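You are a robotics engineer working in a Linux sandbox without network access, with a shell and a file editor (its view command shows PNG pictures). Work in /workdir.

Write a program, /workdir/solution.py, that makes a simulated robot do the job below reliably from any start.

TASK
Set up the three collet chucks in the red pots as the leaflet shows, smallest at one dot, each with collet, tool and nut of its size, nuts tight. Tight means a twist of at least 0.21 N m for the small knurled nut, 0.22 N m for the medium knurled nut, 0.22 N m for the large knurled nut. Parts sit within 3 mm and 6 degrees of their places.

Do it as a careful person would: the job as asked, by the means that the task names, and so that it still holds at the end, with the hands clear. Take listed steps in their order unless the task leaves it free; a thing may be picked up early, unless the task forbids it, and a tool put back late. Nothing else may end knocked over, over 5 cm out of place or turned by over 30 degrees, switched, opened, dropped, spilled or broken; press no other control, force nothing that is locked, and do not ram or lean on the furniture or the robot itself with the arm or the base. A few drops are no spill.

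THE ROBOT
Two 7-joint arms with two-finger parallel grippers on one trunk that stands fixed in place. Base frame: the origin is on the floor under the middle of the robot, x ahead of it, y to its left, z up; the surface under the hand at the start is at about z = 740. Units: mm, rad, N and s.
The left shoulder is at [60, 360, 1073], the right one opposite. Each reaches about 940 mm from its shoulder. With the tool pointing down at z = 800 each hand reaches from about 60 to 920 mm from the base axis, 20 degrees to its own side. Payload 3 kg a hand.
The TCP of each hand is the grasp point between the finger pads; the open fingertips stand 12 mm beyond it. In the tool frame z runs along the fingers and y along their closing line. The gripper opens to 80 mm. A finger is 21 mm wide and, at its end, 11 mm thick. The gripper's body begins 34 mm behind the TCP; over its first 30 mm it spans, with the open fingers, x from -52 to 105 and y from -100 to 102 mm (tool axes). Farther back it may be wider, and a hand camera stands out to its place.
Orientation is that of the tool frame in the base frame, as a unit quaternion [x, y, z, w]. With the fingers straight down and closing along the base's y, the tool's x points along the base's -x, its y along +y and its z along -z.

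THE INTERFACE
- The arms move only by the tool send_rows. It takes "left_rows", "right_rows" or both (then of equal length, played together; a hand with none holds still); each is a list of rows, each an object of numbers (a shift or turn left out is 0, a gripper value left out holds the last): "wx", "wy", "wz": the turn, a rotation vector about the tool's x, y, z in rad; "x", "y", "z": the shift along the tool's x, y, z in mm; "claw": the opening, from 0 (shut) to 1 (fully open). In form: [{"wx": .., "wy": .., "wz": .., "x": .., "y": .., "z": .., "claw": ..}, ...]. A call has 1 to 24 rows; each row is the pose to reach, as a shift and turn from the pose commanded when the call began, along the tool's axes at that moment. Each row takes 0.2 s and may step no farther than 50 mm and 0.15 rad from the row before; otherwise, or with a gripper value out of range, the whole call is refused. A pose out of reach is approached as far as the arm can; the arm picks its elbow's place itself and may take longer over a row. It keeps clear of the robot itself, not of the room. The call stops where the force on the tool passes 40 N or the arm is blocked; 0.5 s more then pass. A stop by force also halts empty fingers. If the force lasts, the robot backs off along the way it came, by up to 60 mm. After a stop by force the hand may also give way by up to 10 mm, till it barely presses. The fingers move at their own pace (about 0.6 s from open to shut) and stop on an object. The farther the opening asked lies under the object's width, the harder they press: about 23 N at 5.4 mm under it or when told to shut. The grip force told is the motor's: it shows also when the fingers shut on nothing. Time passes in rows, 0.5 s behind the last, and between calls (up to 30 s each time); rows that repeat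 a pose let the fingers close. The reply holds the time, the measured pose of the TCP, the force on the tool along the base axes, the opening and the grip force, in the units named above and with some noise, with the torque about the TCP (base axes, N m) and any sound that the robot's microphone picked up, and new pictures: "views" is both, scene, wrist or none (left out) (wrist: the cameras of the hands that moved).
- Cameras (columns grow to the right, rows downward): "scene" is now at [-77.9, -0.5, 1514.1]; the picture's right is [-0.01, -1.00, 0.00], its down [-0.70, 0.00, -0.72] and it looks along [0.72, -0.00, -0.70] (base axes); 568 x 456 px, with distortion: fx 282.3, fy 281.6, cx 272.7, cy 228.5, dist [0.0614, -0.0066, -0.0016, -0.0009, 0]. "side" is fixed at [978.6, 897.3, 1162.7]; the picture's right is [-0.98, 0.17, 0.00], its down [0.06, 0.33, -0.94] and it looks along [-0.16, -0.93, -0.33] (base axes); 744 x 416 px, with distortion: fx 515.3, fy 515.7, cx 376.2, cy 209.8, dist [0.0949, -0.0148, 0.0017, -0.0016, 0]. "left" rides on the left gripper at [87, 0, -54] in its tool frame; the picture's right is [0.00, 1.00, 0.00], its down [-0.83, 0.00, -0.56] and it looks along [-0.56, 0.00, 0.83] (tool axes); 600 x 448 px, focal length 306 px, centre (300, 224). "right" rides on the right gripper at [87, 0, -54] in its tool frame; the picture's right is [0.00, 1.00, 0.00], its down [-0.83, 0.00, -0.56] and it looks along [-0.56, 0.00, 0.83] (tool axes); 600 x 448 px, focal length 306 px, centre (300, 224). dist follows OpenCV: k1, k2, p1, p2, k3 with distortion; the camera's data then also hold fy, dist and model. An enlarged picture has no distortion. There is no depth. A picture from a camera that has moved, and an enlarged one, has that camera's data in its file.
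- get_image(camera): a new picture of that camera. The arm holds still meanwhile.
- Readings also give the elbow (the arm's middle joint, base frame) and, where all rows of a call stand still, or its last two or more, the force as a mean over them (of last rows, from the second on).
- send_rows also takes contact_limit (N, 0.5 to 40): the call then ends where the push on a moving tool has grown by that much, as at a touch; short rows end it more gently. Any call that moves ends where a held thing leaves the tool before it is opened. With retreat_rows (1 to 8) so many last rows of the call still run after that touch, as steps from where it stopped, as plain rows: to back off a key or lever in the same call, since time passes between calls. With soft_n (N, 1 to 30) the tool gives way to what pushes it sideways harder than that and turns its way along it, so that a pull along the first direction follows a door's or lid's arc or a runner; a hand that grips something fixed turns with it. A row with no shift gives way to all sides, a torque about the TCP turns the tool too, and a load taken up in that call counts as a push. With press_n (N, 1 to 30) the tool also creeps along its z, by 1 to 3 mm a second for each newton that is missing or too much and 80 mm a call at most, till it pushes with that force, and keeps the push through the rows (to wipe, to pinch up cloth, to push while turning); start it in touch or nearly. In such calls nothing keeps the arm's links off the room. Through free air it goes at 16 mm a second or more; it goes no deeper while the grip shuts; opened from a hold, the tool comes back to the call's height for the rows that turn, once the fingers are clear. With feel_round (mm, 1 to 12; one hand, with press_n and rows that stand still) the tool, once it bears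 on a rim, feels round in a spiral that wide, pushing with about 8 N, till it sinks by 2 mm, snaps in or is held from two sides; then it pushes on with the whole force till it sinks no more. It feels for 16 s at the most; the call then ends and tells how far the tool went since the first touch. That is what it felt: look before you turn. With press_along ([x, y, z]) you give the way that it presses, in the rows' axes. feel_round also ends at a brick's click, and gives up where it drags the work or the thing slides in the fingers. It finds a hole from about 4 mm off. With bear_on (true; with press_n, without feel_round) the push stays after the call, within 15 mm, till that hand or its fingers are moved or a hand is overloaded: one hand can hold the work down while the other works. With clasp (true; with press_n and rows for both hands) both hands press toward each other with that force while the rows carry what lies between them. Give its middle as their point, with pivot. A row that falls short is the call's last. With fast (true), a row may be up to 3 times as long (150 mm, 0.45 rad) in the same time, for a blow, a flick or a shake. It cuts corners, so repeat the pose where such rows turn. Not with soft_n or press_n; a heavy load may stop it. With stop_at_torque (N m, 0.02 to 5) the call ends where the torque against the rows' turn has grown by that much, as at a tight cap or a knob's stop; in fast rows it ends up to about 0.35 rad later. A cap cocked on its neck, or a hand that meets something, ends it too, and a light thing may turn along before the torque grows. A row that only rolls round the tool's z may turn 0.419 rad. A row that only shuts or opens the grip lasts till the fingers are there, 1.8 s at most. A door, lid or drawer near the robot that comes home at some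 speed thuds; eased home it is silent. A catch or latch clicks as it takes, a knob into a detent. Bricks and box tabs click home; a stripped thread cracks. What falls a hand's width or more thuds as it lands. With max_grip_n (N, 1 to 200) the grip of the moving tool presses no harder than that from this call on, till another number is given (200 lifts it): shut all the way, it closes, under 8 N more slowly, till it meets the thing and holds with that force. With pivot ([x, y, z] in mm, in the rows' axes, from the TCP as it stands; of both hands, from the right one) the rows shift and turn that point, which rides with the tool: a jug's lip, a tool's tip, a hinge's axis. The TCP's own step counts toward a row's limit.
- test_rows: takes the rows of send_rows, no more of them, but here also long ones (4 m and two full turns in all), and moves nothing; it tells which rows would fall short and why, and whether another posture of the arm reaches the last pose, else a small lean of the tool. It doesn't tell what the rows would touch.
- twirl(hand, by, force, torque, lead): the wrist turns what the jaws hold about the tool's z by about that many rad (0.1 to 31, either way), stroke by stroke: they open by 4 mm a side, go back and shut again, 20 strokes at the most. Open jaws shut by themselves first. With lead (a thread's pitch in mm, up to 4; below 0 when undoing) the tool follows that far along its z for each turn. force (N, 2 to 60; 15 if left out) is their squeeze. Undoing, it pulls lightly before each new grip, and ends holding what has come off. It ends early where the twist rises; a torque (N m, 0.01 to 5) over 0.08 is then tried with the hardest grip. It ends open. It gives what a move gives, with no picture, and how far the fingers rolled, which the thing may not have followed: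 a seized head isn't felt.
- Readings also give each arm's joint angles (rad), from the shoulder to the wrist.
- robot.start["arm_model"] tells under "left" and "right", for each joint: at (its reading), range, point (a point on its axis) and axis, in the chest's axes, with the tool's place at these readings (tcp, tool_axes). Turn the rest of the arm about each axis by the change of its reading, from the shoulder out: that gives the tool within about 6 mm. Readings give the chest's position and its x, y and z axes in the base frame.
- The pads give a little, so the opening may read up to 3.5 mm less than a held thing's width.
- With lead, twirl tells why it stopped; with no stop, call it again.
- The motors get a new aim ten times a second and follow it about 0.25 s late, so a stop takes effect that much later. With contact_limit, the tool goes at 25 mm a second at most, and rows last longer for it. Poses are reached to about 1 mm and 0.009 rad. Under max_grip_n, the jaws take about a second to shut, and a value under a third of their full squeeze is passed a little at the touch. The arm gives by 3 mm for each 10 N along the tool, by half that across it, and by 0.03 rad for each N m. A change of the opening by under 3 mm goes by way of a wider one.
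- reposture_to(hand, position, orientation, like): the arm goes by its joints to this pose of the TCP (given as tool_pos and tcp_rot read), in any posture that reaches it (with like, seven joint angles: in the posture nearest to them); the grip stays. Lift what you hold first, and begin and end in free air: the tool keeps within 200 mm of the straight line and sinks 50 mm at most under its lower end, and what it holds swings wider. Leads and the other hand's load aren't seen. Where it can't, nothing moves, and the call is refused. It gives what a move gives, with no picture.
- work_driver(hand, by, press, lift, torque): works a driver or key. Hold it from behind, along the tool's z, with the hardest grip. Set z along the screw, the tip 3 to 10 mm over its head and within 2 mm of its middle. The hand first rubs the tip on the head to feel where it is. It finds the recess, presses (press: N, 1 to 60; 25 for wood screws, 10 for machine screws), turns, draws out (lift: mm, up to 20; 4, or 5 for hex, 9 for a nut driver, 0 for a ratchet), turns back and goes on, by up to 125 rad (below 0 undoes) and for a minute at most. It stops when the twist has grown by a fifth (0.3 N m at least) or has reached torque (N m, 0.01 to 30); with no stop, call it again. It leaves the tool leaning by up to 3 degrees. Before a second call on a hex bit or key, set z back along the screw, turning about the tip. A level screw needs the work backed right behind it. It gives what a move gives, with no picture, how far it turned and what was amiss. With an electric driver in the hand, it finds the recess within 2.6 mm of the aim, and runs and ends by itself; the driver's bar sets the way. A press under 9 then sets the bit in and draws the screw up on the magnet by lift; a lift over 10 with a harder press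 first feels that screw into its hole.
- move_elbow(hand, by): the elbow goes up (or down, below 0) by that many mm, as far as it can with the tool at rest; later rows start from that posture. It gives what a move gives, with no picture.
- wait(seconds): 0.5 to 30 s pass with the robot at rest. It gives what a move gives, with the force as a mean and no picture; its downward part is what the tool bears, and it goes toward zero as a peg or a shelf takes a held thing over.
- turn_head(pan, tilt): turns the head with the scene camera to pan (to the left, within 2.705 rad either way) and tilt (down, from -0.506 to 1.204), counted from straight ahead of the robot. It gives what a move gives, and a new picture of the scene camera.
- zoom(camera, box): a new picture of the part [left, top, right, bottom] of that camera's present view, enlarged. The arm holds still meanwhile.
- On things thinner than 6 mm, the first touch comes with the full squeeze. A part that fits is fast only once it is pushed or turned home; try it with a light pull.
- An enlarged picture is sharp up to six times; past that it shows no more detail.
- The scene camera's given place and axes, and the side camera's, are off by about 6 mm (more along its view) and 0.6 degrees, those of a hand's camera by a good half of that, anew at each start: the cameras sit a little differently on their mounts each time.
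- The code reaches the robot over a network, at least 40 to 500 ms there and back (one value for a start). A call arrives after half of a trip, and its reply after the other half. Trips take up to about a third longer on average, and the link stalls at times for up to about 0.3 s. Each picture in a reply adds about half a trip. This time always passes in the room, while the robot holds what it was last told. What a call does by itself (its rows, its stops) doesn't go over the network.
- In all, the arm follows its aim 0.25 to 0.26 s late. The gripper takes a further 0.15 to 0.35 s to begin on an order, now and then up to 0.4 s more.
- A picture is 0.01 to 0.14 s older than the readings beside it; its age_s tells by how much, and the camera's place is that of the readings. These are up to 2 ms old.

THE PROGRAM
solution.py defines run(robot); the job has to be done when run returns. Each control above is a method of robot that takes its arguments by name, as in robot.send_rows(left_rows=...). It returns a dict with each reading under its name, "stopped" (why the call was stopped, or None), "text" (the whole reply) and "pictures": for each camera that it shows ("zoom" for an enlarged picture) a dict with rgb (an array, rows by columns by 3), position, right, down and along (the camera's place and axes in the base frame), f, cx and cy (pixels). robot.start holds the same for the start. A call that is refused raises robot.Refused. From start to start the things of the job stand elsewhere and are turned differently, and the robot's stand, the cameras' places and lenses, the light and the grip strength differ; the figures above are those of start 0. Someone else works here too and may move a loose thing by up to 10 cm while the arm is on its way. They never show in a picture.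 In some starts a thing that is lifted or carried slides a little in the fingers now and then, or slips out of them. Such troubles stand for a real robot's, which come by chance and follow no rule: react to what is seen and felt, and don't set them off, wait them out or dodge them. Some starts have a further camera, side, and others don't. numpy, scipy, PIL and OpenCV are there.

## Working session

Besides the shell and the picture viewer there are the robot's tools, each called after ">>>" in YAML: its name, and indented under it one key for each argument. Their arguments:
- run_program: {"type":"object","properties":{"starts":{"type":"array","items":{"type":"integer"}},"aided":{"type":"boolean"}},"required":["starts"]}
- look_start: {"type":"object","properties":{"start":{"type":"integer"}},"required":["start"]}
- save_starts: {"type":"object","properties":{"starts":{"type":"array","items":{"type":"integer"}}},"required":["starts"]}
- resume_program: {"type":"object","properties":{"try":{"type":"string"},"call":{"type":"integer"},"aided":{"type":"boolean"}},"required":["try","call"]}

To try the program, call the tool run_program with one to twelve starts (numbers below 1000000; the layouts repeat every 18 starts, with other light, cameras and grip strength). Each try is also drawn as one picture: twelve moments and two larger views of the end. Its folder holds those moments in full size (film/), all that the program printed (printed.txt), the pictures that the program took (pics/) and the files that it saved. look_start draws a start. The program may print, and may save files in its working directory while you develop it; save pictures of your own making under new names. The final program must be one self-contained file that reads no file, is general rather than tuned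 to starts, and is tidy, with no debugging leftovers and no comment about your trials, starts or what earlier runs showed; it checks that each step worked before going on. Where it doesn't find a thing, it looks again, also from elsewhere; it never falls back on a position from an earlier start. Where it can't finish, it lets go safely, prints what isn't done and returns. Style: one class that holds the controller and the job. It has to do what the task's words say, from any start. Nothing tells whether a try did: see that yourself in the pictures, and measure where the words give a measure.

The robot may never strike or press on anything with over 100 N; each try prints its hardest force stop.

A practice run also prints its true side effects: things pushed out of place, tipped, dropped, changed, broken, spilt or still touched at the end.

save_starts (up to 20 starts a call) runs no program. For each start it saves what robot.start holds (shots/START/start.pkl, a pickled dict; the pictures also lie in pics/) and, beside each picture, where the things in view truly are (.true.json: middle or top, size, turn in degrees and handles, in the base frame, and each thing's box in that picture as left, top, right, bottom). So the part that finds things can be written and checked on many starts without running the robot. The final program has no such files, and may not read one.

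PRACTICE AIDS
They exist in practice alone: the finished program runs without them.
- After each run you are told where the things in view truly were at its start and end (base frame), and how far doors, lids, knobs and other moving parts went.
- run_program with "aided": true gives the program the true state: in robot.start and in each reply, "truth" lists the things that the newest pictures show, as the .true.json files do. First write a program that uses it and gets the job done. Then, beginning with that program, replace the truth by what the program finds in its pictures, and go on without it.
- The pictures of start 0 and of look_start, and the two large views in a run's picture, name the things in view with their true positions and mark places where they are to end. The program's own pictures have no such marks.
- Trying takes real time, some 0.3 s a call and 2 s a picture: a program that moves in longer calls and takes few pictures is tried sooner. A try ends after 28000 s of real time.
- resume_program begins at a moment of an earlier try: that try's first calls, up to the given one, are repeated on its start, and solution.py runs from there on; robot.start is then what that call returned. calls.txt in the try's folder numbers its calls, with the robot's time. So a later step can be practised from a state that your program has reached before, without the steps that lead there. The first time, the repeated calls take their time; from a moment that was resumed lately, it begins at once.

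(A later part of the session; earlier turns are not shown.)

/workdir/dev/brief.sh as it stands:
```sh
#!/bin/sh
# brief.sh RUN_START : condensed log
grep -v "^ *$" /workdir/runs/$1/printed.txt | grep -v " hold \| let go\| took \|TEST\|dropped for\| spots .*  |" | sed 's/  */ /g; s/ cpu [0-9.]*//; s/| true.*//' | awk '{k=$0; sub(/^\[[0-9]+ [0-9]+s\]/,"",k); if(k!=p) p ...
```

>>> run_program:
  starts: [38,41,43,46,50,52]
  aided: true

```text
start 38: the program ran to its end; ended at 2475 s after 1611 calls; force stops 0; side effects: ch collet small on the floor; picture: runs/029_start38/film.png
truly, at the start (base frame, mm): small collet chuck middle [678.0, 59.0, 791.0], turned -129.0 degrees; small gold collet middle [680.0, -213.0, 754.0], turned -170.0 degrees; black twist drill middle [710.0, -386.0, 778.0], turned -90.0 degrees; medium collet chuck middle [797.0, -6.0, 791.0], turned 160.0 degrees; medium gold collet middle [559.0, -421.0, 756.0], turned -137.0 degrees; silver edge finder middle [710.0, -274.0, 780.0], turned -50.0 degrees; large collet chuck middle [480.0, 98.0, 791.0], turned -58.0 degrees; large gold collet middle [503.0, -123.0, 757.0], turned 98.0 degrees; grey spot drill middle [710.0, -330.0, 781.0], turned -10.0 degrees; small knurled nut middle [444.0, -410.0, 751.0], turned 75.0 degrees; medium knurled nut middle [508.0, -192.0, 751.0], turned -56.0 degrees; large knurled nut middle [467.0, -327.0, 751.0], turned -162.0 degrees
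truly, at the end (base frame, mm): small collet chuck middle [620.0, 40.0, 805.0], turned -90.0 degrees; small gold collet middle [-186.0, 127.0, 8.0], turned 129.0 degrees; black twist drill middle [710.0, -386.0, 778.0], turned -90.0 degrees; medium collet chuck middle [620.0, -50.0, 805.0], turned 90.0 degrees; medium gold collet middle [620.0, -50.0, 850.0], turned -150.0 degrees; silver edge finder middle [621.0, -50.0, 869.0], turned -175.0 degrees; large collet chuck middle [620.0, -140.0, 805.0], turned 90.0 degrees; large gold collet middle [620.0, -140.0, 849.0], turned 83.0 degrees; grey spot drill middle [845.0, -177.0, 746.0], turned -178.0 degrees; small knurled nut middle [444.0, -410.0, 751.0], turned 75.0 degrees; medium knurled nut middle [620.0, -50.0, 865.0], turned -49.0 degrees; large knurled nut middle [467.0, -327.0, 751.0], turned -162.0 degrees
5 878.45   0.26  -0.     0.  ] 50 50 cost 1.1 cpu 0.8
[1585 2436s]  took 33.1 36.9 N
[1590 2442s]  hold [621. -51. 935.] t0 m0.00 E[-0.3  0.4  0.4] tt0 | seen [621. -50. 935.] t1 m0.46 E[0.4 0.8 0. ] tt0
[1595 2450s]  let go [619.7  -50.2  880.     0.26  -0.     0.  ]
[1608 2466s]  = medium nut [620. -50. 865.] t0 m0.46 E[0.3 0.2 0.3] tt0
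All three chucks are set up.
                                                                                                                                                                                                                                                                                                                                                                                                                                                                                                                                                                                                                                                                                                                                                                                                                                                                                                                                                                                                                                                                                                                                                                                                                                                                                                                                                                                                                                                                                                                                                                                                                                                                                                                                                                                                                                                                                                                                                                                                                                                                                                                                                                                    
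END 1611 2474.6 ++++++++++++

start 41: the program ran to its end; ended at 2880 s after 1859 calls; force stops 0; side effects: none; picture: runs/029_start41/film.png
truly, at the start (base frame, mm): small collet chuck middle [644.0, 408.0, 762.0], turned -60.0 degrees; small gold collet middle [654.0, -144.0, 754.0], turned -162.0 degrees; black twist drill middle [710.0, -286.0, 778.0], turned -90.0 degrees; medium collet chuck middle [767.0, 297.0, 791.0], turned -70.0 degrees; medium gold collet middle [638.0, -275.0, 756.0], turned -34.0 degrees; silver edge finder middle [710.0, -174.0, 780.0], turned -50.0 degrees; large collet chuck middle [525.0, 300.0, 800.0], turned -50.0 degrees; large gold collet middle [484.0, -133.0, 757.0], turned 73.0 degrees; grey spot drill middle [710.0, -230.0, 781.0], turned -10.0 degrees; small knurled nut middle [508.0, -353.0, 751.0], turned -6.0 degrees; medium knurled nut middle [450.0, -47.0, 751.0], turned 28.0 degrees; large knurled nut middle [511.0, -270.0, 751.0], turned -101.0 degrees; leaflet middle [895.0, -2.0, 873.0], turned -91.0 degrees
truly, at the end (base frame, mm): small collet chuck middle [620.0, 140.0, 805.0], turned 90.0 degrees; small gold collet middle [620.0, 140.0, 852.0], turned -77.0 degrees; black twist drill middle [667.0, 228.0, 744.0], turned -54.0 degrees; medium collet chuck middle [620.0, 50.0, 805.0], turned -90.0 degrees; medium gold collet middle [620.0, 50.0, 850.0], turned 52.0 degrees; silver edge finder middle [789.0, 49.0, 745.0], turned -172.0 degrees; large collet chuck middle [620.0, -40.0, 805.0], turned -90.0 degrees; large gold collet middle [620.0, -40.0, 849.0], turned 86.0 degrees; grey spot drill middle [620.0, -40.0, 868.0], turned 119.0 degrees; small knurled nut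 middle [508.0, -353.0, 751.0], turned -6.0 degrees; medium knurled nut middle [450.0, -47.0, 751.0], turned 28.0 degrees; large knurled nut middle [620.0, -40.0, 865.0], turned -80.0 degrees
.29   1.57  -0.87   0.  ] 58 58 cost 3.5 cpu 1.2
[1832 2842s]  took 41.1 45.1 N
[1839 2854s]  hold [620. -40. 935.] t0 m0.00 E[-0.3 -0.1 -0.3] tt0 | seen [620. -40. 935.] t0 m0.44 E[-0.2 -0.  -0. ] tt0
[1845 2862s]  let go [620.   -41.7  878.3    1.57  -0.87   0.  ]
[1857 2874s]  = large nut [620. -40. 865.] t0 m0.38 E[-0.1  0.5 -0.2] tt0
All three chucks are set up.
                                                                                                                                                                                                                                                                                                                                                                                                                                                                                                                                                                                                                                                                                                                                                                                                                                                                                                                                                                                                                                                                                                                                                                                                                                                                                                                                                                                                                                                                                                                                                                                                                                                                                                                                                                                                                                                                                                              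                                                                                                                                                                                                                                                                      
END 1859 2879.8 ++++++++++++

start 43: the program ran to its end; ended at 2850 s after 1902 calls; force stops 0; side effects: none; picture: runs/029_start43/film.png
truly, at the start (base frame, mm): small collet chuck middle [727.0, 75.0, 791.0], turned 81.0 degrees; small gold collet middle [660.0, -206.0, 754.0], turned 129.0 degrees; black twist drill middle [710.0, -336.0, 778.0], turned -90.0 degrees; medium collet chuck middle [748.0, 148.0, 791.0], turned -158.0 degrees; medium gold collet middle [678.0, -427.0, 756.0], turned -88.0 degrees; silver edge finder middle [710.0, -224.0, 780.0], turned -50.0 degrees; large collet chuck middle [488.0, 109.0, 762.0], turned -108.0 degrees; large gold collet middle [600.0, -224.0, 762.0], turned -90.0 degrees; grey spot drill middle [710.0, -280.0, 781.0], turned -10.0 degrees; small knurled nut middle [525.0, -235.0, 751.0], turned 174.0 degrees; medium knurled nut middle [498.0, -152.0, 751.0], turned 123.0 degrees; large knurled nut middle [519.0, -325.0, 751.0], turned 87.0 degrees
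truly, at the end (base frame, mm): small collet chuck middle [620.0, 90.0, 805.0], turned 90.0 degrees; small gold collet middle [620.0, 90.0, 852.0], turned -46.0 degrees; black twist drill middle [841.0, 14.0, 744.0], turned -3.0 degrees; medium collet chuck middle [620.0, 0.0, 805.0], turned 90.0 degrees; medium gold collet middle [620.0, 0.0, 850.0], turned -89.0 degrees; silver edge finder middle [613.0, -37.0, 755.0], turned -122.0 degrees; large collet chuck middle [620.0, -90.0, 805.0], turned 90.0 degrees; large gold collet middle [620.0, -90.0, 849.0], turned -90.0 degrees; grey spot drill middle [620.0, -90.0, 868.0], turned 11.0 degrees; small knurled nut middle [498.0, -234.0, 751.0], turned 178.0 degrees; medium knurled nut middle [498.0, -152.0, 751.0], turned 123.0 degrees; large knurled nut middle [620.0, -90.0, 865.0], turned 85.0 degrees
.44  -0.26  -0.09   0.  ] 58 58 cost 1.5 cpu 0.9
[1876 2813s]  took 41.0 38.8 N
[1881 2819s]  hold [621. -91. 935.] t0 m0.00 E[-0.2  0.3 -0.1] tt0 | seen [621. -91. 935.] t0 m0.40 E[ 0.4  0.  -0.1] tt0
[1886 2826s]  let go [620.2  -90.3  879.4   -0.26  -0.09   0.01]
[1900 2843s]  = large nut [620. -90. 865.] t1 m0.43 E[ 0.1 -0.1  0.4] tt0
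All three chucks are set up.
                                                                                                                                                                                                                                                                                                                                                                                                                                                                                                                                                                                                                                                                                                                                                                                                                                                                                                                                                                                                                                                                                                                                                                                                                                                                                                                                                                                                                                                                                                                                                                                                                                                                                                                                                                                                                                                                                                                                                                                                                                                                                                                                                                                    
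END 1902 2849.7 ++++++++++++

start 46: the program ran to its end; ended at 2307 s after 1245 calls; force stops 0; side effects: none; picture: runs/029_start46/film.png
truly, at the start (base frame, mm): small collet chuck middle [665.0, 245.0, 791.0], turned -51.0 degrees; small gold collet middle [600.0, -180.0, 759.0], turned -90.0 degrees; black twist drill middle [710.0, -236.0, 778.0], turned -90.0 degrees; medium collet chuck middle [722.0, 106.0, 791.0], turned 53.0 degrees; medium gold collet middle [569.0, -241.0, 756.0], turned -18.0 degrees; silver edge finder middle [710.0, -124.0, 780.0], turned -50.0 degrees; large collet chuck middle [519.0, 242.0, 791.0], turned -124.0 degrees; large gold collet middle [535.0, -74.0, 757.0], turned 174.0 degrees; grey spot drill middle [710.0, -180.0, 781.0], turned -10.0 degrees; small knurled nut middle [507.0, -245.0, 751.0], turned 172.0 degrees; medium knurled nut middle [448.0, 24.0, 751.0], turned 92.0 degrees; large knurled nut middle [453.0, -133.0, 751.0], turned -5.0 degrees; leaflet middle [940.0, 209.0, 873.0], turned -99.0 degrees
truly, at the end (base frame, mm): small collet chuck middle [620.0, 190.0, 805.0], turned -90.0 degrees; small gold collet middle [620.0, 190.0, 852.0], turned -174.0 degrees; black twist drill middle [620.0, 190.0, 871.0], turned 175.0 degrees; medium collet chuck middle [702.0, 54.0, 762.0], turned 3.0 degrees; medium gold collet middle [569.0, -241.0, 756.0], turned -18.0 degrees; silver edge finder middle [710.0, -124.0, 780.0], turned -50.0 degrees; large collet chuck middle [620.0, 10.0, 805.0], turned -90.0 degrees; large gold collet middle [620.0, 9.0, 849.0], turned 169.0 degrees; grey spot drill middle [620.0, 9.0, 868.0], turned -14.0 degrees; small knurled nut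 middle [620.0, 190.0, 865.0], turned -69.0 degrees; medium knurled nut middle [448.0, 24.0, 751.0], turned 92.0 degrees; large knurled nut middle [620.0, 10.0, 865.0], turned -5.0 degrees
 23.0 N
[1219 2257s] DROP at [619.5    9.7  948.8    0.52   0.    -0.  ]
dropped for practice; trying again
[1231 2277s] insp nut [ 452. -133.  751.]  cpu 1.4
[1231 2277s] spots nut (620,10)0 | true [[620.0, 190.0, 865.0], [448.0, 24.0, 751.0], [620.0, 10.0, 865.0]]
[1242 2298s]  = large nut [620.  10. 865.] t0 m0.47 E[-0.2 -0.2  0.2] tt0
All three chucks are set up.
                                                                                                                                                                                                                                                                                                                                                                                                                                                                                                                                                                                                                                                                                                                                                                                                                                                                                                                                                                                                                                                                                                                                                                                                                                                                                                                                                                                                                                                                                                                                                                                                                                                                                                                                                                                                                                                                                                                 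                                                                                                                                                                                                                                                                   
END 1245 2307.2 ++++++++++++

start 50: the program ran to its end; ended at 2387 s after 1692 calls; force stops 0; side effects: none; picture: runs/029_start50/film.png
truly, at the start (base frame, mm): small collet chuck middle [627.0, 83.0, 791.0], turned -65.0 degrees; small gold collet middle [581.0, -311.0, 754.0], turned 78.0 degrees; black twist drill middle [660.0, -386.0, 778.0], turned -90.0 degrees; medium collet chuck middle [691.0, 9.0, 791.0], turned 16.0 degrees; medium gold collet middle [484.0, -373.0, 756.0], turned -67.0 degrees; silver edge finder middle [660.0, -274.0, 780.0], turned -50.0 degrees; large collet chuck middle [450.0, 20.0, 791.0], turned -91.0 degrees; large gold collet middle [678.0, -175.0, 757.0], turned 91.0 degrees; grey spot drill middle [660.0, -330.0, 781.0], turned -10.0 degrees; small knurled nut middle [395.0, -473.0, 751.0], turned -17.0 degrees; medium knurled nut middle [391.0, -104.0, 751.0], turned -153.0 degrees; large knurled nut middle [391.0, -317.0, 751.0], turned 49.0 degrees; leaflet middle [883.0, 37.0, 873.0], turned -94.0 degrees
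truly, at the end (base frame, mm): small collet chuck middle [570.0, 40.0, 805.0], turned -90.0 degrees; small gold collet middle [570.0, 40.0, 852.0], turned 172.0 degrees; black twist drill middle [570.0, 40.0, 871.0], turned -22.0 degrees; medium collet chuck middle [570.0, -50.0, 805.0], turned 90.0 degrees; medium gold collet middle [569.0, -50.0, 850.0], turned -66.0 degrees; silver edge finder middle [569.0, -50.0, 869.0], turned -103.0 degrees; large collet chuck middle [570.0, -140.0, 805.0], turned -90.0 degrees; large gold collet middle [570.0, -141.0, 849.0], turned 91.0 degrees; grey spot drill middle [561.0, -192.0, 746.0], turned 90.0 degrees; small knurled nut middle [570.0, 40.0, 865.0], turned -16.0 degrees; medium knurled nut middle [570.0, -50.0, 865.0], turned -154.0 degrees; large knurled nut middle [356.0, -323.0, 751.0], turned 40.0 degrees
4   -0.79   0.17   0.  ] 50 50 cost 1.2 cpu 1.0
[1667 2354s]  took 33.0 33.6 N
[1672 2359s]  hold [570. -50. 935.] t0 m0.00 E[ 1.3 -0.4  0. ] tt0 | seen [570. -51. 935.] t0 m0.47 E[ 0.6 -0.8 -0. ] tt0
[1677 2366s]  let go [569.8  -50.4  878.6   -0.78   0.17   0.  ]
[1689 2379s]  = medium nut [570. -50. 866.] t0 m0.41 E[-0.5  0.1  0.6] tt0
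All three chucks are set up.
                                                                                                                                                                                                                                                                                                                                                                                                                                                                                                                                                                                                                                                                                                                                                                                                                                                                                                                                                                                                                                                                                                                                                                                                                                                                                                                                                                                                                                                                                                                                                                                                                                                                                                                                                                                                                                                                                                                                                                                                                                                                                                                                                                                    
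END 1692 2387.4 ++++++++++++

start 52: the program ran to its end; ended at 3309 s after 1960 calls; force stops 0; side effects: ch nut small on the floor; ch nut medium on the floor; picture: runs/029_start52/film.png
truly, at the start (base frame, mm): small collet chuck middle [577.0, 442.0, 791.0], turned -27.0 degrees; small gold collet middle [565.0, -241.0, 754.0], turned 29.0 degrees; black twist drill middle [710.0, -286.0, 778.0], turned -90.0 degrees; medium collet chuck middle [723.0, 388.0, 791.0], turned -89.0 degrees; medium gold collet middle [665.0, -297.0, 756.0], turned 123.0 degrees; silver edge finder middle [710.0, -174.0, 780.0], turned -50.0 degrees; large collet chuck middle [445.0, 239.0, 791.0], turned 3.0 degrees; large gold collet middle [542.0, -89.0, 757.0], turned 69.0 degrees; grey spot drill middle [710.0, -230.0, 781.0], turned -10.0 degrees; small knurled nut middle [512.0, -301.0, 751.0], turned -98.0 degrees; medium knurled nut middle [457.0, -130.0, 751.0], turned -17.0 degrees; large knurled nut middle [474.0, -218.0, 751.0], turned -134.0 degrees; leaflet middle [961.0, 137.0, 873.0], turned -86.0 degrees
truly, at the end (base frame, mm): small collet chuck middle [620.0, 140.0, 805.0], turned -89.0 degrees; small gold collet middle [620.0, 140.0, 852.0], turned -63.0 degrees; black twist drill middle [620.0, 140.0, 871.0], turned 156.0 degrees; medium collet chuck middle [620.0, 50.0, 805.0], turned -90.0 degrees; medium gold collet middle [619.0, 50.0, 850.0], turned 139.0 degrees; silver edge finder middle [619.0, 50.0, 869.0], turned -81.0 degrees; large collet chuck middle [620.0, -40.0, 805.0], turned -90.0 degrees; large gold collet middle [620.0, -40.0, 849.0], turned 142.0 degrees; grey spot drill middle [620.0, -41.0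, 868.0], turned 43.0 degrees; small knurled nut middle [2280.0, -864.0, 14.0], turned -2.0 degrees; medium knurled nut middle [342.0, -16.0, 17.0], turned -105.0 degrees; large knurled nut middle [620.0, -40.0, 865.0], turned -134.0 degrees
. 935.] t0 m0.00 E[0.1 0.2 0.2] tt0 | seen [622. -40. 935.] t0 m0.49 E[ 0.8  0.5 -0.1] tt0
[1946 3286s]  let go [619.9  -40.3  878.8    0.26   0.09   0.  ]
[1958 3302s]  = large nut [620. -40. 865.] t1 m0.45 E[-0.  -0.3  0.3] tt0
[1958 3302s] FAILED small nut [2280.0, -864.0, 14.0] 90
[1958 3302s] FAILED medium nut [342.0, -16.0, 17.0] 90
All three chucks are set up.
                                                                                                                                                                                                                                                                                                                                                                                                                                                                                                                                                                                                                                                                                                                                                                                                                                                                                                                                                                                                                                                                                                                                                                                                                                                                                                                                                                                                                                                                                                                                                                                                                                                                                                                                                                                                                                                            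                                                                                                                                                                                                                                                                                                                        
END 1960 3309.0 ++++++++++++
```

```bash
cd /workdir; for s in 38 41 43 46 50 52; do echo == $s; grep -c "DROP at" runs/029_start$s/printed.txt; grep "FAILED\|elsewhere\|Error" runs/029_start$s/printed.txt; done; dev/brief.sh 029_start41 200 | sed -n '/small tool/,/FAILED medium/p' | head -90
```

```text
== 38
5
practice failure; looking again from elsewhere
[972 1442s] FAILED small collet [-186.0, 127.0, 8.0] 82
[1465 2253s] FAILED large tool [845.0, -177.0, 746.0] 90
== 41
10
practice failure; looking again from elsewhere
practice failure; looking again from elsewhere
[1683 2620s] FAILED small tool [667.0, 228.0, 744.0] 90
[1683 2620s] FAILED medium tool [789.0, 49.0, 745.0] 90
== 43
10
practice failure; looking again from elsewhere
[1731 2599s] FAILED small tool [841.0, 14.0, 744.0] 90
[1731 2599s] FAILED medium tool [613.0, -37.0, 755.0] 90
== 46
8
practice failure; looking again from elsewhere
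[707 1322s] FAILED medium chuck [702.0, 54.0, 762.0] 74
== 50
10
practice failure; looking again from elsewhere
practice failure; looking again from elsewhere
[1492 2114s] FAILED large tool [561.0, -192.0, 746.0] 90
== 52
12
practice failure; looking again from elsewhere
[1958 3302s] FAILED small nut [2280.0, -864.0, 14.0] 90
[1958 3302s] FAILED medium nut [342.0, -16.0, 17.0] 90
[993 1448s] = small tool [ 710. -286. 778.] t0 m0.50 E[-0.3 -0.1 0. ] tt0
[993 1448s] = medium tool [ 709. -174. 780.] t0 m0.44 E[-0.7 0.2 0. ] tt0
[994 1448s] PLAN small tool right (0, -5, None) [ 709.85 -286.39 796.24 2.09 -0.09 0. ] [620.14 139.53 889.24 1.05 -0.09 -0. ] 24 24 cost 0.6
[1004 1466s] DROP at [620. 139.9 938.6 1.05 -0.1 -0. ]
[1016 1482s] insp tool [ 710. -286. 778.]
[1016 1482s] spots tool (620,140)0 
[1027 1499s] insp tool [620. 140. 871.]
[1081 1575s] spots tool (648,102)0 (525,329)0 (710,-287)-48 (620,140)0 (620,50)0 (620,-40)0 
[1092 1592s] insp tool [648. 102. 784.] 0:0.36/21
[1092 1592s] = small tool [651. 99. 755.] t90 m0.36 E[-0.1 -0.1 1.3] tt90
[1095 1607s] PLAN small tool left (0, 65, None) [667.1 96.63 765.36 -3.28 -0.44 0. ] [618.2 137.69 887.37 -2.36 1.13 0. ] 16 24 cost 7.7
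[1122 1649s] send_rows stopped in row 3 (left hand): it sank and bears again, or is held from two sides; the commanded pose [619.4, 140.2, 904.8] [0.8, 1.3, 1.5] 6.6 
[1136 1667s] insp tool [620. 140. 871.]
[1136 1667s] spots tool (620,140)0 
[1147 1680s] insp tool [620. 140. 871.]
[1199 1753s] spots tool (664,229)0 (525,329)0 (710,-287)-47 (620,140)0 (620,50)0 (620,-40)0 
[1211 1775s] insp tool [664. 229. 773.] 0:0.43/33 2:0.39/29
[1211 1775s] = small tool [666. 229. 744.] t90 m0.43 E[-0.6 1.1 -0.1] tt90
[1211 1775s] NOPLAN small tool
no way was found to grip the small tool; trying again
[1224 1801s] = small tool [667. 228. 744.] t90 m0.48 E[-0.3 0.4 -0.1] tt90
[1225 1808s] SHORT left [ 350. 520. 1080. -0.6 0. 0. ] [-3.6 -4.7 0. 0.01 0. 0. ] [-0.035, -0.789, -0.41, 2.695, -0.309, 1.208, -0.812]
[1227 1809s] PLAN medium tool right (0, 0, None) [ 709.35 -173.81 800.25 0.52 -0. 0. ] [620.45 49.54 889.25 0.52 -0. 0. ] 26 26 cost 0.5
[1238 1828s] DROP at [631.3 15.8 936.4 0.53 -0. 0. ]
[1252 1847s] insp tool [ 709. -174. 780.]
[1252 1847s] spots tool (620,50)0 
[1263 1861s] insp tool [620. 50. 867.]
[1317 1938s] spots tool (788,49)0 (525,329)0 (676,245)0 (710,-287)-48 (710,-175)-64 (620,50)0 (620,-40)0 (620,140)0 
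[1331 1963s] insp tool [788. 49. 773.] 1:0.64/77 2:0.41/33
[1331 1963s] = medium tool [789. 49. 745.] t89 m0.64 E[ 0.2 -0.3 0.4] tt90
[1331 1963s] NOPLAN medium tool
no way was found to grip the medium tool; trying again
[1345 1994s] = medium tool [790. 49. 747.] t93 m0.52 E[ 0.6 -0.2 2.4] tt90
[1349 2006s] PLAN large tool right (0, 0, None) [ 710.06 -230.15 802.25 0.52 -0. 0. ] [620.75 -39.82 889.25 0.52 -0. 0. ] 28 28 cost 0.6
[1359 2021s] DROP at [ 672.4 -151.3 860.5 0.52 -0. -0. ]
[1373 2038s] insp tool [ 710. -230. 781.]
[1373 2038s] spots tool (620,-40)0 
[1384 2051s] insp tool [620. -40. 865.]
[1438 2128s] spots tool (625,-176)0 (525,329)0 (710,-287)-60 (710,-231)-50 (710,-175)-67 (620,-40)0 (620,140)0 (620,50)0 
[1450 2146s] insp tool [ 625. -176. 773.] 0:0.38/27 2:0.41/34
[1450 2146s] = large tool [ 626. -176. 745.] t82 m0.41 E[-0.6 -0.5 -0.7] tt90
[1450 2146s] NOPLAN large tool
[1451 2146s] ESCAPE large tool right [ 633.01 -176.31 755.2 0.02 0.25 0. ] [ 496.62 -145.84 760.46 0.02 0.25 0. ] 79
the large tool may have been moved; trying again
[1468 2180s] = large tool [ 626. -176. 748.] t88 m0.50 E[-1. -0.2 1.7] tt90
[1468 2180s] NOPLAN small tool
no way was found to grip the small tool; trying again
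[1481 2209s] = small tool [666. 228. 744.] t88 m0.43 E[-1.4 0. -0.1] tt90
[1481 2209s] NOPLAN medium tool
no way was found to grip the medium tool; trying again
[1494 2233s] = medium tool [789. 48. 746.] t90 m0.65 E[ 0.1 -0.6 0.5] tt90
[1494 2233s] NOPLAN large tool
[1495 2233s] ESCAPE large tool left [ 630.5 -176.15 755.16 0. -0.35 0. ] [ 486.1 -148.28 755.16 -2.61 -0.35 0. ] 78
[1524 2288s] = large tool [ 489. -146. 746.] t90 m0.54 E[ 0.2 -0.3 -0.1] tt90
[1528 2298s] PLAN large tool right (0, -50, None) [ 499.64 -163.44 755.78 -1.02 0.7 0. ] [620.75 -42.31 888.09 1.57 -0.87 0. ] 20 28 cost 6.7
[1549 2349s] send_rows None [616.6, -53.3, 888.9] [7.5, 1.1, 4.1] 10.7 
[1562 2366s] = large tool [619. -40. 868.] t0 m0.35 E[0.4 0.3 0. ] tt0
[1562 2366s] NOPLAN small tool
no way was found to grip the small tool; trying again
[1574 2394s] = small tool [667. 229. 744.] t88 m0.44 E[-0.3 0.8 0.1] tt90
[1574 2394s] NOPLAN medium tool
no way was found to grip the medium tool; trying again
[1586 2419s] = medium tool [789. 48. 745.] t90 m0.64 E[ 0.2 -0.6 0.5] tt90
[1586 2419s] NOPLAN small tool
no way was found to grip the small tool; trying again
[1598 2444s] = small tool [667. 228. 744.] t90 m0.48 E[ 0. 0.5 -0.1] tt90
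[1598 2444s] NOPLAN medium tool
no way was found to grip the medium tool; trying again
[1610 2467s] = medium tool [790. 49. 747.] t93 m0.52 E[ 0.6 -0.3 2.3] tt90
[1610 2467s] NOPLAN small tool
no way was found to grip the small tool; trying again
[1622 2492s] = small tool [667. 228. 744.] t90 m0.51 E[ 0. 0.4 -0.1] tt90
[1622 2492s] NOPLAN medium tool
no way was found to grip the medium tool; trying again
[1634 2515s] = medium tool [789. 48. 745.] t90 m0.57 E[ 0.3 -0.6 -0.1] tt90
[1634 2515s] NOPLAN small tool
no way was found to grip the small tool; trying again
[1646 2538s] = small tool [666. 229. 744.] t90 m0.40 E[-0.7 1.3 -0.1] tt90
[1646 2538s] NOPLAN medium tool
no way was found to grip the medium tool; trying again
[1658 2562s] = medium tool [789. 49. 745.] t90 m0.53 E[ 0.3 -0.5 -0.1] tt90
[1658 2562s] NOPLAN small tool
no way was found to grip the small tool; trying again
[1670 2588s] = small tool [667. 229. 744.] t90 m0.50 E[-0.2 0.5 -0.1] tt90
[1670 2588s] NOPLAN medium tool
no way was found to grip the medium tool; trying again
[1682 2610s] = medium tool [790. 48. 747.] t93 m0.51 E[ 0.8 -0.5 2.2] tt90
[1682 2610s] NOPLAN small tool
no way was found to grip the small tool; trying again
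[1683 2620s] NOPLAN medium tool
```

```bash
cd /workdir; cat dev/w2.py; cat dev/lib.py; ls runs/029_start41 | head -20
```

```text
from lib import *
ims=[]
for spec in sys.argv[1:]:
    run,n,kind,size=spec.split(':'); F,d=scene(run,int(n)); p=F.parts[kind,int(size)]
    p.pose=d['fits'][0] if d['keys']==[(kind,int(size))] and d['fits'][0] else p.pose
    if not hasattr(p.pose,'slots'): p.pose.slots=None
    F.spots=[s for s in F.spots if not all(F.parts[s.kind,k].pose for k in range(3))]; F.chart(); ims.append(hmap(F,F.middle(p),140,1.1)); F.chart(p,(False,True,True))
    t=F.options(p,p.pose,dodges=DODGES); print(spec,F.middle(p),p.pose.axis,sum(map(len,t.values())),[(k[0][0],*k[1:3],len(v)) for k,v in t.items()][:10])
    t0=time.time()
    for h in HANDS:
        P=sorted(F.pinches(p,h),key=lambda x:x[0]); print('  ',h,len(P),[(round(float(c),1),s,round(float(w))) for c,s,w in P[:1]],round(time.time()-t0,1))
    try: m=F.plan_escape(p); print('  escape',m.hand,m.take,m.put,m.open)
    except Trouble as e: print('  ',e)
sheet(ims,4)
import sys,glob,gzip,pickle,time,types,numpy as np,cv2
sys.path.insert(0,'/workdir'); sys.path.insert(0,'/workdir/dev')
import sol
from sol import *
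np.set_printoptions(linewidth=200,suppress=True,precision=2)
NAMES={'chuck':['small collet chuck','medium collet chuck','large collet chuck'],'collet':[s+' gold collet' for s in SIZES],'tool':['black twist drill','silver edge finder','grey spot drill'],'nut':[s+' knurled nut' for s in SIZES]}
def ld(f): return pickle.load(gzip.open(f))
def new():
    return Fitter(types.SimpleNamespace(start={}))
def calib(run):
    d=ld(glob.glob(f'/workdir/runs/{run}/d*_calib.pkl.gz')[0]); F=new()
    F.mount,F.mount_weight=d['mount'],d['weight']
    for k in ('pots','holes','row','ground','bench','leaflet'): setattr(F,k,d[k])
    F.chart()
    return F,[F.view(*v) for v in d['views']],d
def stages(F,h,p,gap,spot):
    depth=(spot-np.array(p['position']))@np.array(p['along'])
    return [F.view(h,p,gap,max(p['f']/depth/q,1)) for q in (.8,1.6,3.4)]
def crop(F,view,shape,pose,half=None,size=320,edges=False,pts=None):
    c=pose.foot+pose.axis*shape.length/2; eye,ax=view.eye,view.axes
    half=half or shape.length*.5+shape.radius*.7
    h=view.f*half/((c-eye)@ax[:,2]); u=F.project(view,c); k=size/(2*h)
    M=np.array([[k,0,size/2-k*u[0]],[0,k,size/2-k*u[1]]])
    src=view.rgb[...,::-1] if not edges else cv2.cvtColor((np.hypot(view.edges[...,0],view.edges[...,1])*255).clip(0,255).astype(np.uint8),cv2.COLOR_GRAY2BGR)
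    im=cv2.warpAffine(np.ascontiguousarray(src),M,(size,size),flags=cv2.INTER_CUBIC)
    if not edges: im=(255*(im/255.)**.7).astype(np.uint8)
    if pts is not False:
        P=F.outline(view,shape,pose)[0] if pts is None else pts
        for q in F.project(view,P)*k+M[:,2]: cv2.circle(im,(int(q[0]*8),int(q[1]*8)),7,(0,255,0) if not edges else (0,0,255),-1,cv2.LINE_AA,3)
    return im
def sheet(ims,cols,f='/workdir/tmp/a.png'):
    ims=list(ims)
    while len(ims)%cols: ims.append(0*ims[0])
    cv2.imwrite(f,np.vstack([np.hstack(ims[i:i+cols]) for i in range(0,len(ims),cols)]))
def ringmap(F,items,rs,zs,shape=None):
    """items: (view,pose). mean edge support of circles (r,z): far half and near half"""
    out=np.zeros((2,len(zs),len(rs))); cnt=np.zeros(2)
    for v,pose in items:
        s=v.eye-pose.foot; t=unit(s-(s@pose.axis)*pose.axis); n=np.cross(pose.axis,t)
        for half,angs in enumerate((np.radians(np.linspace(80,280,30)),np.radians(np.linspace(-80,80,24)))):
            rad=np.cos(angs)[:,None]*t+np.sin(angs)[:,None]*n; tan=np.cross(pose.axis,rad)
            P=pose.foot+zs[:,None,None,None]*pose.axis+rs[None,:,None,None]*rad
            u=F.project(v,P); d=unit(F.project(v,P+.1*tan)-u); f=F.sample(v.edges,u.reshape(len(zs),-1,2)).reshape(*u.shape[:3],3)
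            out[half]+=(f[...,0]*(d[...,1]**2-d[...,0]**2)-f[...,1]*2*d[...,0]*d[...,1]).mean(2); cnt[half]+=1
    return out/cnt[:,None,None]
def ringpeaks(M,rs,zs,least=.2):
    for nm,m in zip(('far','near'),M):
        m=m.astype(np.float32); i,j=np.nonzero((m>=cv2.dilate(m,np.ones((13,7))))&(m>least)); o=np.argsort(-zs[i])
        print('  ',nm,' '.join(f'({rs[b]:.1f},{zs[a]:.1f}){m[a,b]*100:.0f}' for a,b in zip(i[o],j[o])))
def cases(pattern):
    for run in sorted(glob.glob('/workdir/runs/'+pattern)):
        c=ld(glob.glob(run+'/d*_calib.pkl.gz')[0])
        for f in sorted(glob.glob(run+'/d*_insp.pkl.gz')):
            d=ld(f); F=new(); F.mount=d['mount']
            for k in ('ground','bench','leaflet'): setattr(F,k,c[k])
            for k in ('pots','holes','row'): setattr(F,k,d[k])
            for k,p in d['poses'].items(): F.parts[k].pose=p
            d['name']=f[14:-12]; yield F,d
def getstages(F,d): return list(zip(*[stages(F,*s,d['spot']) for s in d['shots']]))
import os
def recal(run):
    F,V,d=calib(run); F.refine_mounts(V); F.read_dots(V[12:]); pickle.dump((F.mount,F.pots,F.row),open(f'/workdir/tmp/m_{run}.pkl','wb')); return F
_cases=cases
def cases(pattern):
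    for F,d in _cases(pattern):
        f=f'/workdir/tmp/m_{d["name"].split("/")[0]}.pkl'
        if os.path.exists(f): F.mount,F.pots,F.row=pickle.load(open(f,'rb'))
        yield F,d
def holds(pattern):
    for run in sorted(glob.glob('/workdir/runs/'+pattern)):
        for f in sorted(glob.glob(run+'/d*_hold.pkl.gz')):
            d=ld(f); F=new(); F.mount=d['mount']; F.heights=d['heights'].astype(np.float32); d['name']=f[14:-12]
            part=F.parts[d['key']]; p=d['fits'][0]
            yield F,d,part,stages(F,*d['shots'][0],p.foot+p.axis*part.shape.length/2)
def scene(run,n=-1):
    """Fitter restored from the n-th insp dump (or the last one at/before call n if n>40)."""
    c=ld(glob.glob(f'/workdir/runs/{run}/d*_calib.pkl.gz')[0]); fs=sorted(glob.glob(f'/workdir/runs/{run}/d*_insp.pkl.gz'))
    f=[f for f in fs if int(f.split('/d')[-1][:4])<=n][-1] if n>40 else fs[n]
    d=ld(f); F=new(); F.mount=d['mount']; F.state=d['state']
    for k in ('ground','bench','leaflet'): setattr(F,k,c[k])
    for k in ('pots','holes','row'): setattr(F,k,d[k])
    for k,p in d['poses'].items(): F.parts[k].pose=p; F.parts[k].first=d['firsts'][k]; F.parts[k].done=d['done'][k]
    F.spots=[Record(**dict(s,shape=F.parts[s['kind'],1].shape)) for s in d['spotlist']]
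    F.reachable=lambda *a:True; F.chart(); return F,d
def hmap(F,c,half=160,k=1.5):
    x,y=np.meshgrid(np.arange(-half,half,1/k),np.arange(-half,half,1/k))
    h=F.layers[0][F.cells(np.dstack([c[0]-y,c[1]-x]))]
    return cv2.applyColorMap((np.sqrt(h/270)*255).clip(0,255).astype(np.uint8),cv2.COLORMAP_TURBO)
def scatter(x,y,c=None,name='',w=380,h=300):
    im=np.full((h,w,3),255,np.uint8); x0,x1,y0,y1=x.min(),x.max(),y.min(),y.max()
    for i in range(len(x)): cv2.circle(im,(int(30+(x[i]-x0)/(x1-x0)*(w-40)),int(h-20-(y[i]-y0)/(y1-y0)*(h-40))),1,(255,0,0) if c is None or c[i]>0 else (0,0,255),-1)
    cv2.putText(im,f'{name} x {x0:.2f}..{x1:.2f} y {y0:.2f}..{y1:.2f}',(4,12),0,.4,(0,0,0)); 
    if y0<0<y1: yy=int(h-20+y0/(y1-y0)*(h-40)); cv2.line(im,(0,yy),(w,yy),(0,160,0))
    return im
_tc={}
def table_colour(run):
    if run not in _tc:
        d=ld(glob.glob(f'/workdir/runs/{run}/d*_calib.pkl.gz')[0]); F=new()
        for k in (0,6): F.view(*d['views'][k])
        _tc[run]=F.table_colour
    return dict(_tc[run])
_cases2,_holds=cases,holds
def cases(pattern):
    for F,d in _cases2(pattern):
        F.table_colour=table_colour(d['name'].split('/')[0]); yield F,d
def holds(pattern):
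    for run in sorted(glob.glob('/workdir/runs/'+pattern)):
        for f in sorted(glob.glob(run+'/d*_hold.pkl.gz')):
            d=ld(f); F=new(); F.mount=d['mount']; F.heights=d['heights'].astype(np.float32); d['name']=f[14:-12]
            part=F.parts[d['key']]; p=d['fits'][0]; F.table_colour=table_colour(run.split('/')[-1])
            yield F,d,part,stages(F,*d['shots'][0],p.foot+p.axis*part.shape.length/2)
calls.txt
d0223_calib.pkl.gz
d0234_insp.pkl.gz
d0245_insp.pkl.gz
d0257_insp.pkl.gz
d0281_insp.pkl.gz
d0293_hold.pkl.gz
d0298_hold.pkl.gz
d0317_insp.pkl.gz
d0343_insp.pkl.gz
d0366_insp.pkl.gz
d0378_hold.pkl.gz
d0382_hold.pkl.gz
d0397_insp.pkl.gz
d0420_insp.pkl.gz
d0432_hold.pkl.gz
d0436_hold.pkl.gz
d0455_insp.pkl.gz
d0466_insp.pkl.gz
d0477_insp.pkl.gz
```

```bash
cd /workdir && for s in 38 43 46 50 52; do echo == $s; dev/brief.sh 029_start$s 150 | grep -n "DROP\|again\|FAILED\|ESCAPE\|NOPLAN" | cut -d: -f2- | sed 's/^\[[0-9]* /[/' | awk '{k=$0; sub(/^\[[0-9]+s\]/,"",k); c[k]++; if(c[k]<=1) print}' ; done
```

```text
== 38
practice failure; looking again from elsewhere
[382s] DROP at [646. -42.3 946.1 -1.93 -0.35 0. ]
[572s] DROP at [480.2 98.6 917.6 1.86 0.08 -0. ]
[875s] DROP at [ 663.6 -145.9 899.9 2.61 -0. 0. ]
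[1003s] NOPLAN small collet
[1003s] ESCAPE small collet right [ 695.57 -168.12 754.35 3.58 -0.2 0. ] [471.68 74.73 754.35 2.01 -0.2 0. ] 31
the hand met something beside the small collet; trying again
[1442s] FAILED small collet [-186.0, 127.0, 8.0] 82
[1493s] DROP at [618.9 -50.4 933.4 0.53 -0. -0. ]
[1630s] NOPLAN medium tool
[1630s] ESCAPE medium tool left [686.3 92.65 753.64 1.25 0.1 0. ] [ 479.09 -116.89 753.64 -1.89 0.1 0. ] 16
[1917s] DROP at [ 640. -187.1 915.1 0.52 0. 0. ]
[2051s] NOPLAN large tool
no way was found to grip the large tool; trying again
[2253s] FAILED large tool [845.0, -177.0, 746.0] 90
== 43
practice failure; looking again from elsewhere
[313s] DROP at [620.5 90.2 900.5 -1.57 -0.01 0. ]
[364s] DROP at [698.9 88.8 946.8 -1.24 -0. 0. ]
[803s] DROP at [453.5 109.8 864.3 3.1 0.68 0.01]
[968s] DROP at [641.6 -59. 903.5 2.62 0. -0. ]
[1205s] DROP at [ 641.8 -167.7 843.7 2.09 0.01 0. ]
[1397s] DROP at [620.9 -91. 903. 0.52 -0. 0. ]
[1484s] DROP at [626.7 72.7 935.8 2.88 -0. 0. ]
[1993s] NOPLAN small tool
no way was found to grip the small tool; trying again
[2043s] DROP at [622.2 1. 939.5 0.52 -0. -0.01]
[2175s] NOPLAN medium tool
no way was found to grip the medium tool; trying again
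[2218s] DROP at [620.5 -91.2 944.6 2.88 0.01 -0. ]
[2348s] NOPLAN large tool
[2348s] ESCAPE large tool right [ 640.85 -228.42 754.65 0.02 0.25 0. ] [488.8 62.02 754.65 0.02 0.25 0. ] 78
[2599s] FAILED small tool [841.0, 14.0, 744.0] 90
[2599s] FAILED medium tool [613.0, -37.0, 755.0] 90
[2630s] DROP at [ 572.6 -199.3 892.8 0. 0.26 -0. ]
== 46
practice failure; looking again from elsewhere
[380s] DROP at [628.7 200.7 946.7 -3.03 -0.09 0. ]
the medium chuck may have been moved; trying again
[931s] DROP at [528.6 221.2 945.6 3.61 0.09 0. ]
the hand met something beside the medium chuck; trying again
[1098s] ESCAPE medium chuck right [698.74 47.11 773.61 1.13 -0.2 0. ] [488.37 121.47 773.61 2.17 -0.2 0. ] 52
[1265s] ESCAPE medium chuck left [701.24 52.56 774.62 -2.02 0.25 0. ] [468.16 -49.48 774.62 -2.02 0.25 0. ] 52
[1322s] FAILED medium chuck [702.0, 54.0, 762.0] 74
[1378s] DROP at [612. 59.7 900.2 -2.13 0.09 0.01]
[1629s] DROP at [621.2 9.8 911.9 3.4 -0.09 0. ]
[1724s] DROP at [ 694.8 -164.2 883.4 1.7 -0.26 0.01]
[1896s] NOPLAN small tool
[1896s] ESCAPE small tool right [ 758.83 -264.11 754.65 2. 0.25 0. ] [498.65 98.72 755. 2. 0.25 0. ] 14
[2042s] DROP at [619.6 9.6 934. 3.14 0. -0. ]
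[2154s] DROP at [ 506.7 -244.6 794.2 -1.05 -0.09 0. ]
[2257s] DROP at [619.5 9.7 948.8 0.52 0. -0. ]
== 50
practice failure; looking again from elsewhere
[359s] DROP at [627.9 83.1 906.6 -2.96 -0.09 0. ]
[438s] DROP at [690.5 8.7 919.3 2.89 -0.01 0. ]
[528s] DROP at [ 570.4 -139.4 945.7 -1.83 0. -0. ]
[1028s] DROP at [570. 40. 906. 0.26 0. -0. ]
[1074s] DROP at [571.2 -51.5 909.6 2.87 -0.18 -0.01]
[1126s] DROP at [ 570.4 -140.2 902.8 2.36 0.02 0. ]
[1208s] DROP at [569.9 39.8 937.6 -0.26 0.09 -0. ]
the small tool may have been moved; trying again
[1382s] DROP at [ 634.2 -212.3 846.4 3.15 -0.08 -0. ]
[1637s] DROP at [ 568.8 -142.6 942.8 0.26 0.09 -0. ]
[1780s] NOPLAN large tool
no way was found to grip the large tool; trying again
[1858s] send_rows stopped in row 3 (left hand): it sank and bears again, or is held from two sides; the commanded pose [574.8, 46.0, 887.4] [1.5,
the fingers closed to 0.0 mm on the large tool; trying again
the left hand did not get through: it fell behind; trying again
the left hand did not get through: out of reach; trying again
[2114s] FAILED large tool [561.0, -192.0, 746.0] 90
[2165s] DROP at [ 457.6 -295.7 801.3 -0.78 0.35 0. ]
== 52
practice failure; looking again from elsewhere
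[354s] DROP at [585.4 379.4 949.7 -2.53 -0.09 -0. ]
[445s] DROP at [724.1 387.4 920.1 -2.85 0. -0.01]
[548s] DROP at [445.7 238.8 898. 0.58 0. 0.01]
[691s] DROP at [619.5 138.5 905.8 1.31 -0.18 -0. ]
[751s] DROP at [ 655.8 -227. 821.7 3.4 0. -0. ]
[848s] DROP at [619.7 -41. 909.8 -0. -0. -0. ]
[1144s] DROP at [655.9 -27.7 931.8 1.46 -0.09 -0. ]
[1298s] NOPLAN small tool
[1298s] ESCAPE small tool right [682.44 -34.34 755.16 3.22 -0.35 0. ] [488.63 79.08 755.16 2.18 -0.35 0. ] 72
[1497s] DROP at [ 688.3 -125. 870.1 0.52 -0. 0. ]
[1582s] DROP at [642.1 -88.9 917.6 -0. -0. 0.01]
[1729s] NOPLAN large tool
[1729s] ESCAPE large tool right [672.85 -81.8 755.16 2.8 -0.35 0. ] [488.72 79.15 758.1 2.28 -0.35 0. ] 78
[1960s] DROP at [619.2 140.3 949.2 1.05 -0.17 -0. ]
[2514s] DROP at [608.6 35.5 950.7 -0.78 0.09 0. ]
[3057s] DROP at [ 566.9 -104.2 924.2 -0.52 -0. 0. ]
[3302s] FAILED small nut [2280.0, -864.0, 14.0] 90
[3302s] FAILED medium nut [342.0, -16.0, 17.0] 90
```

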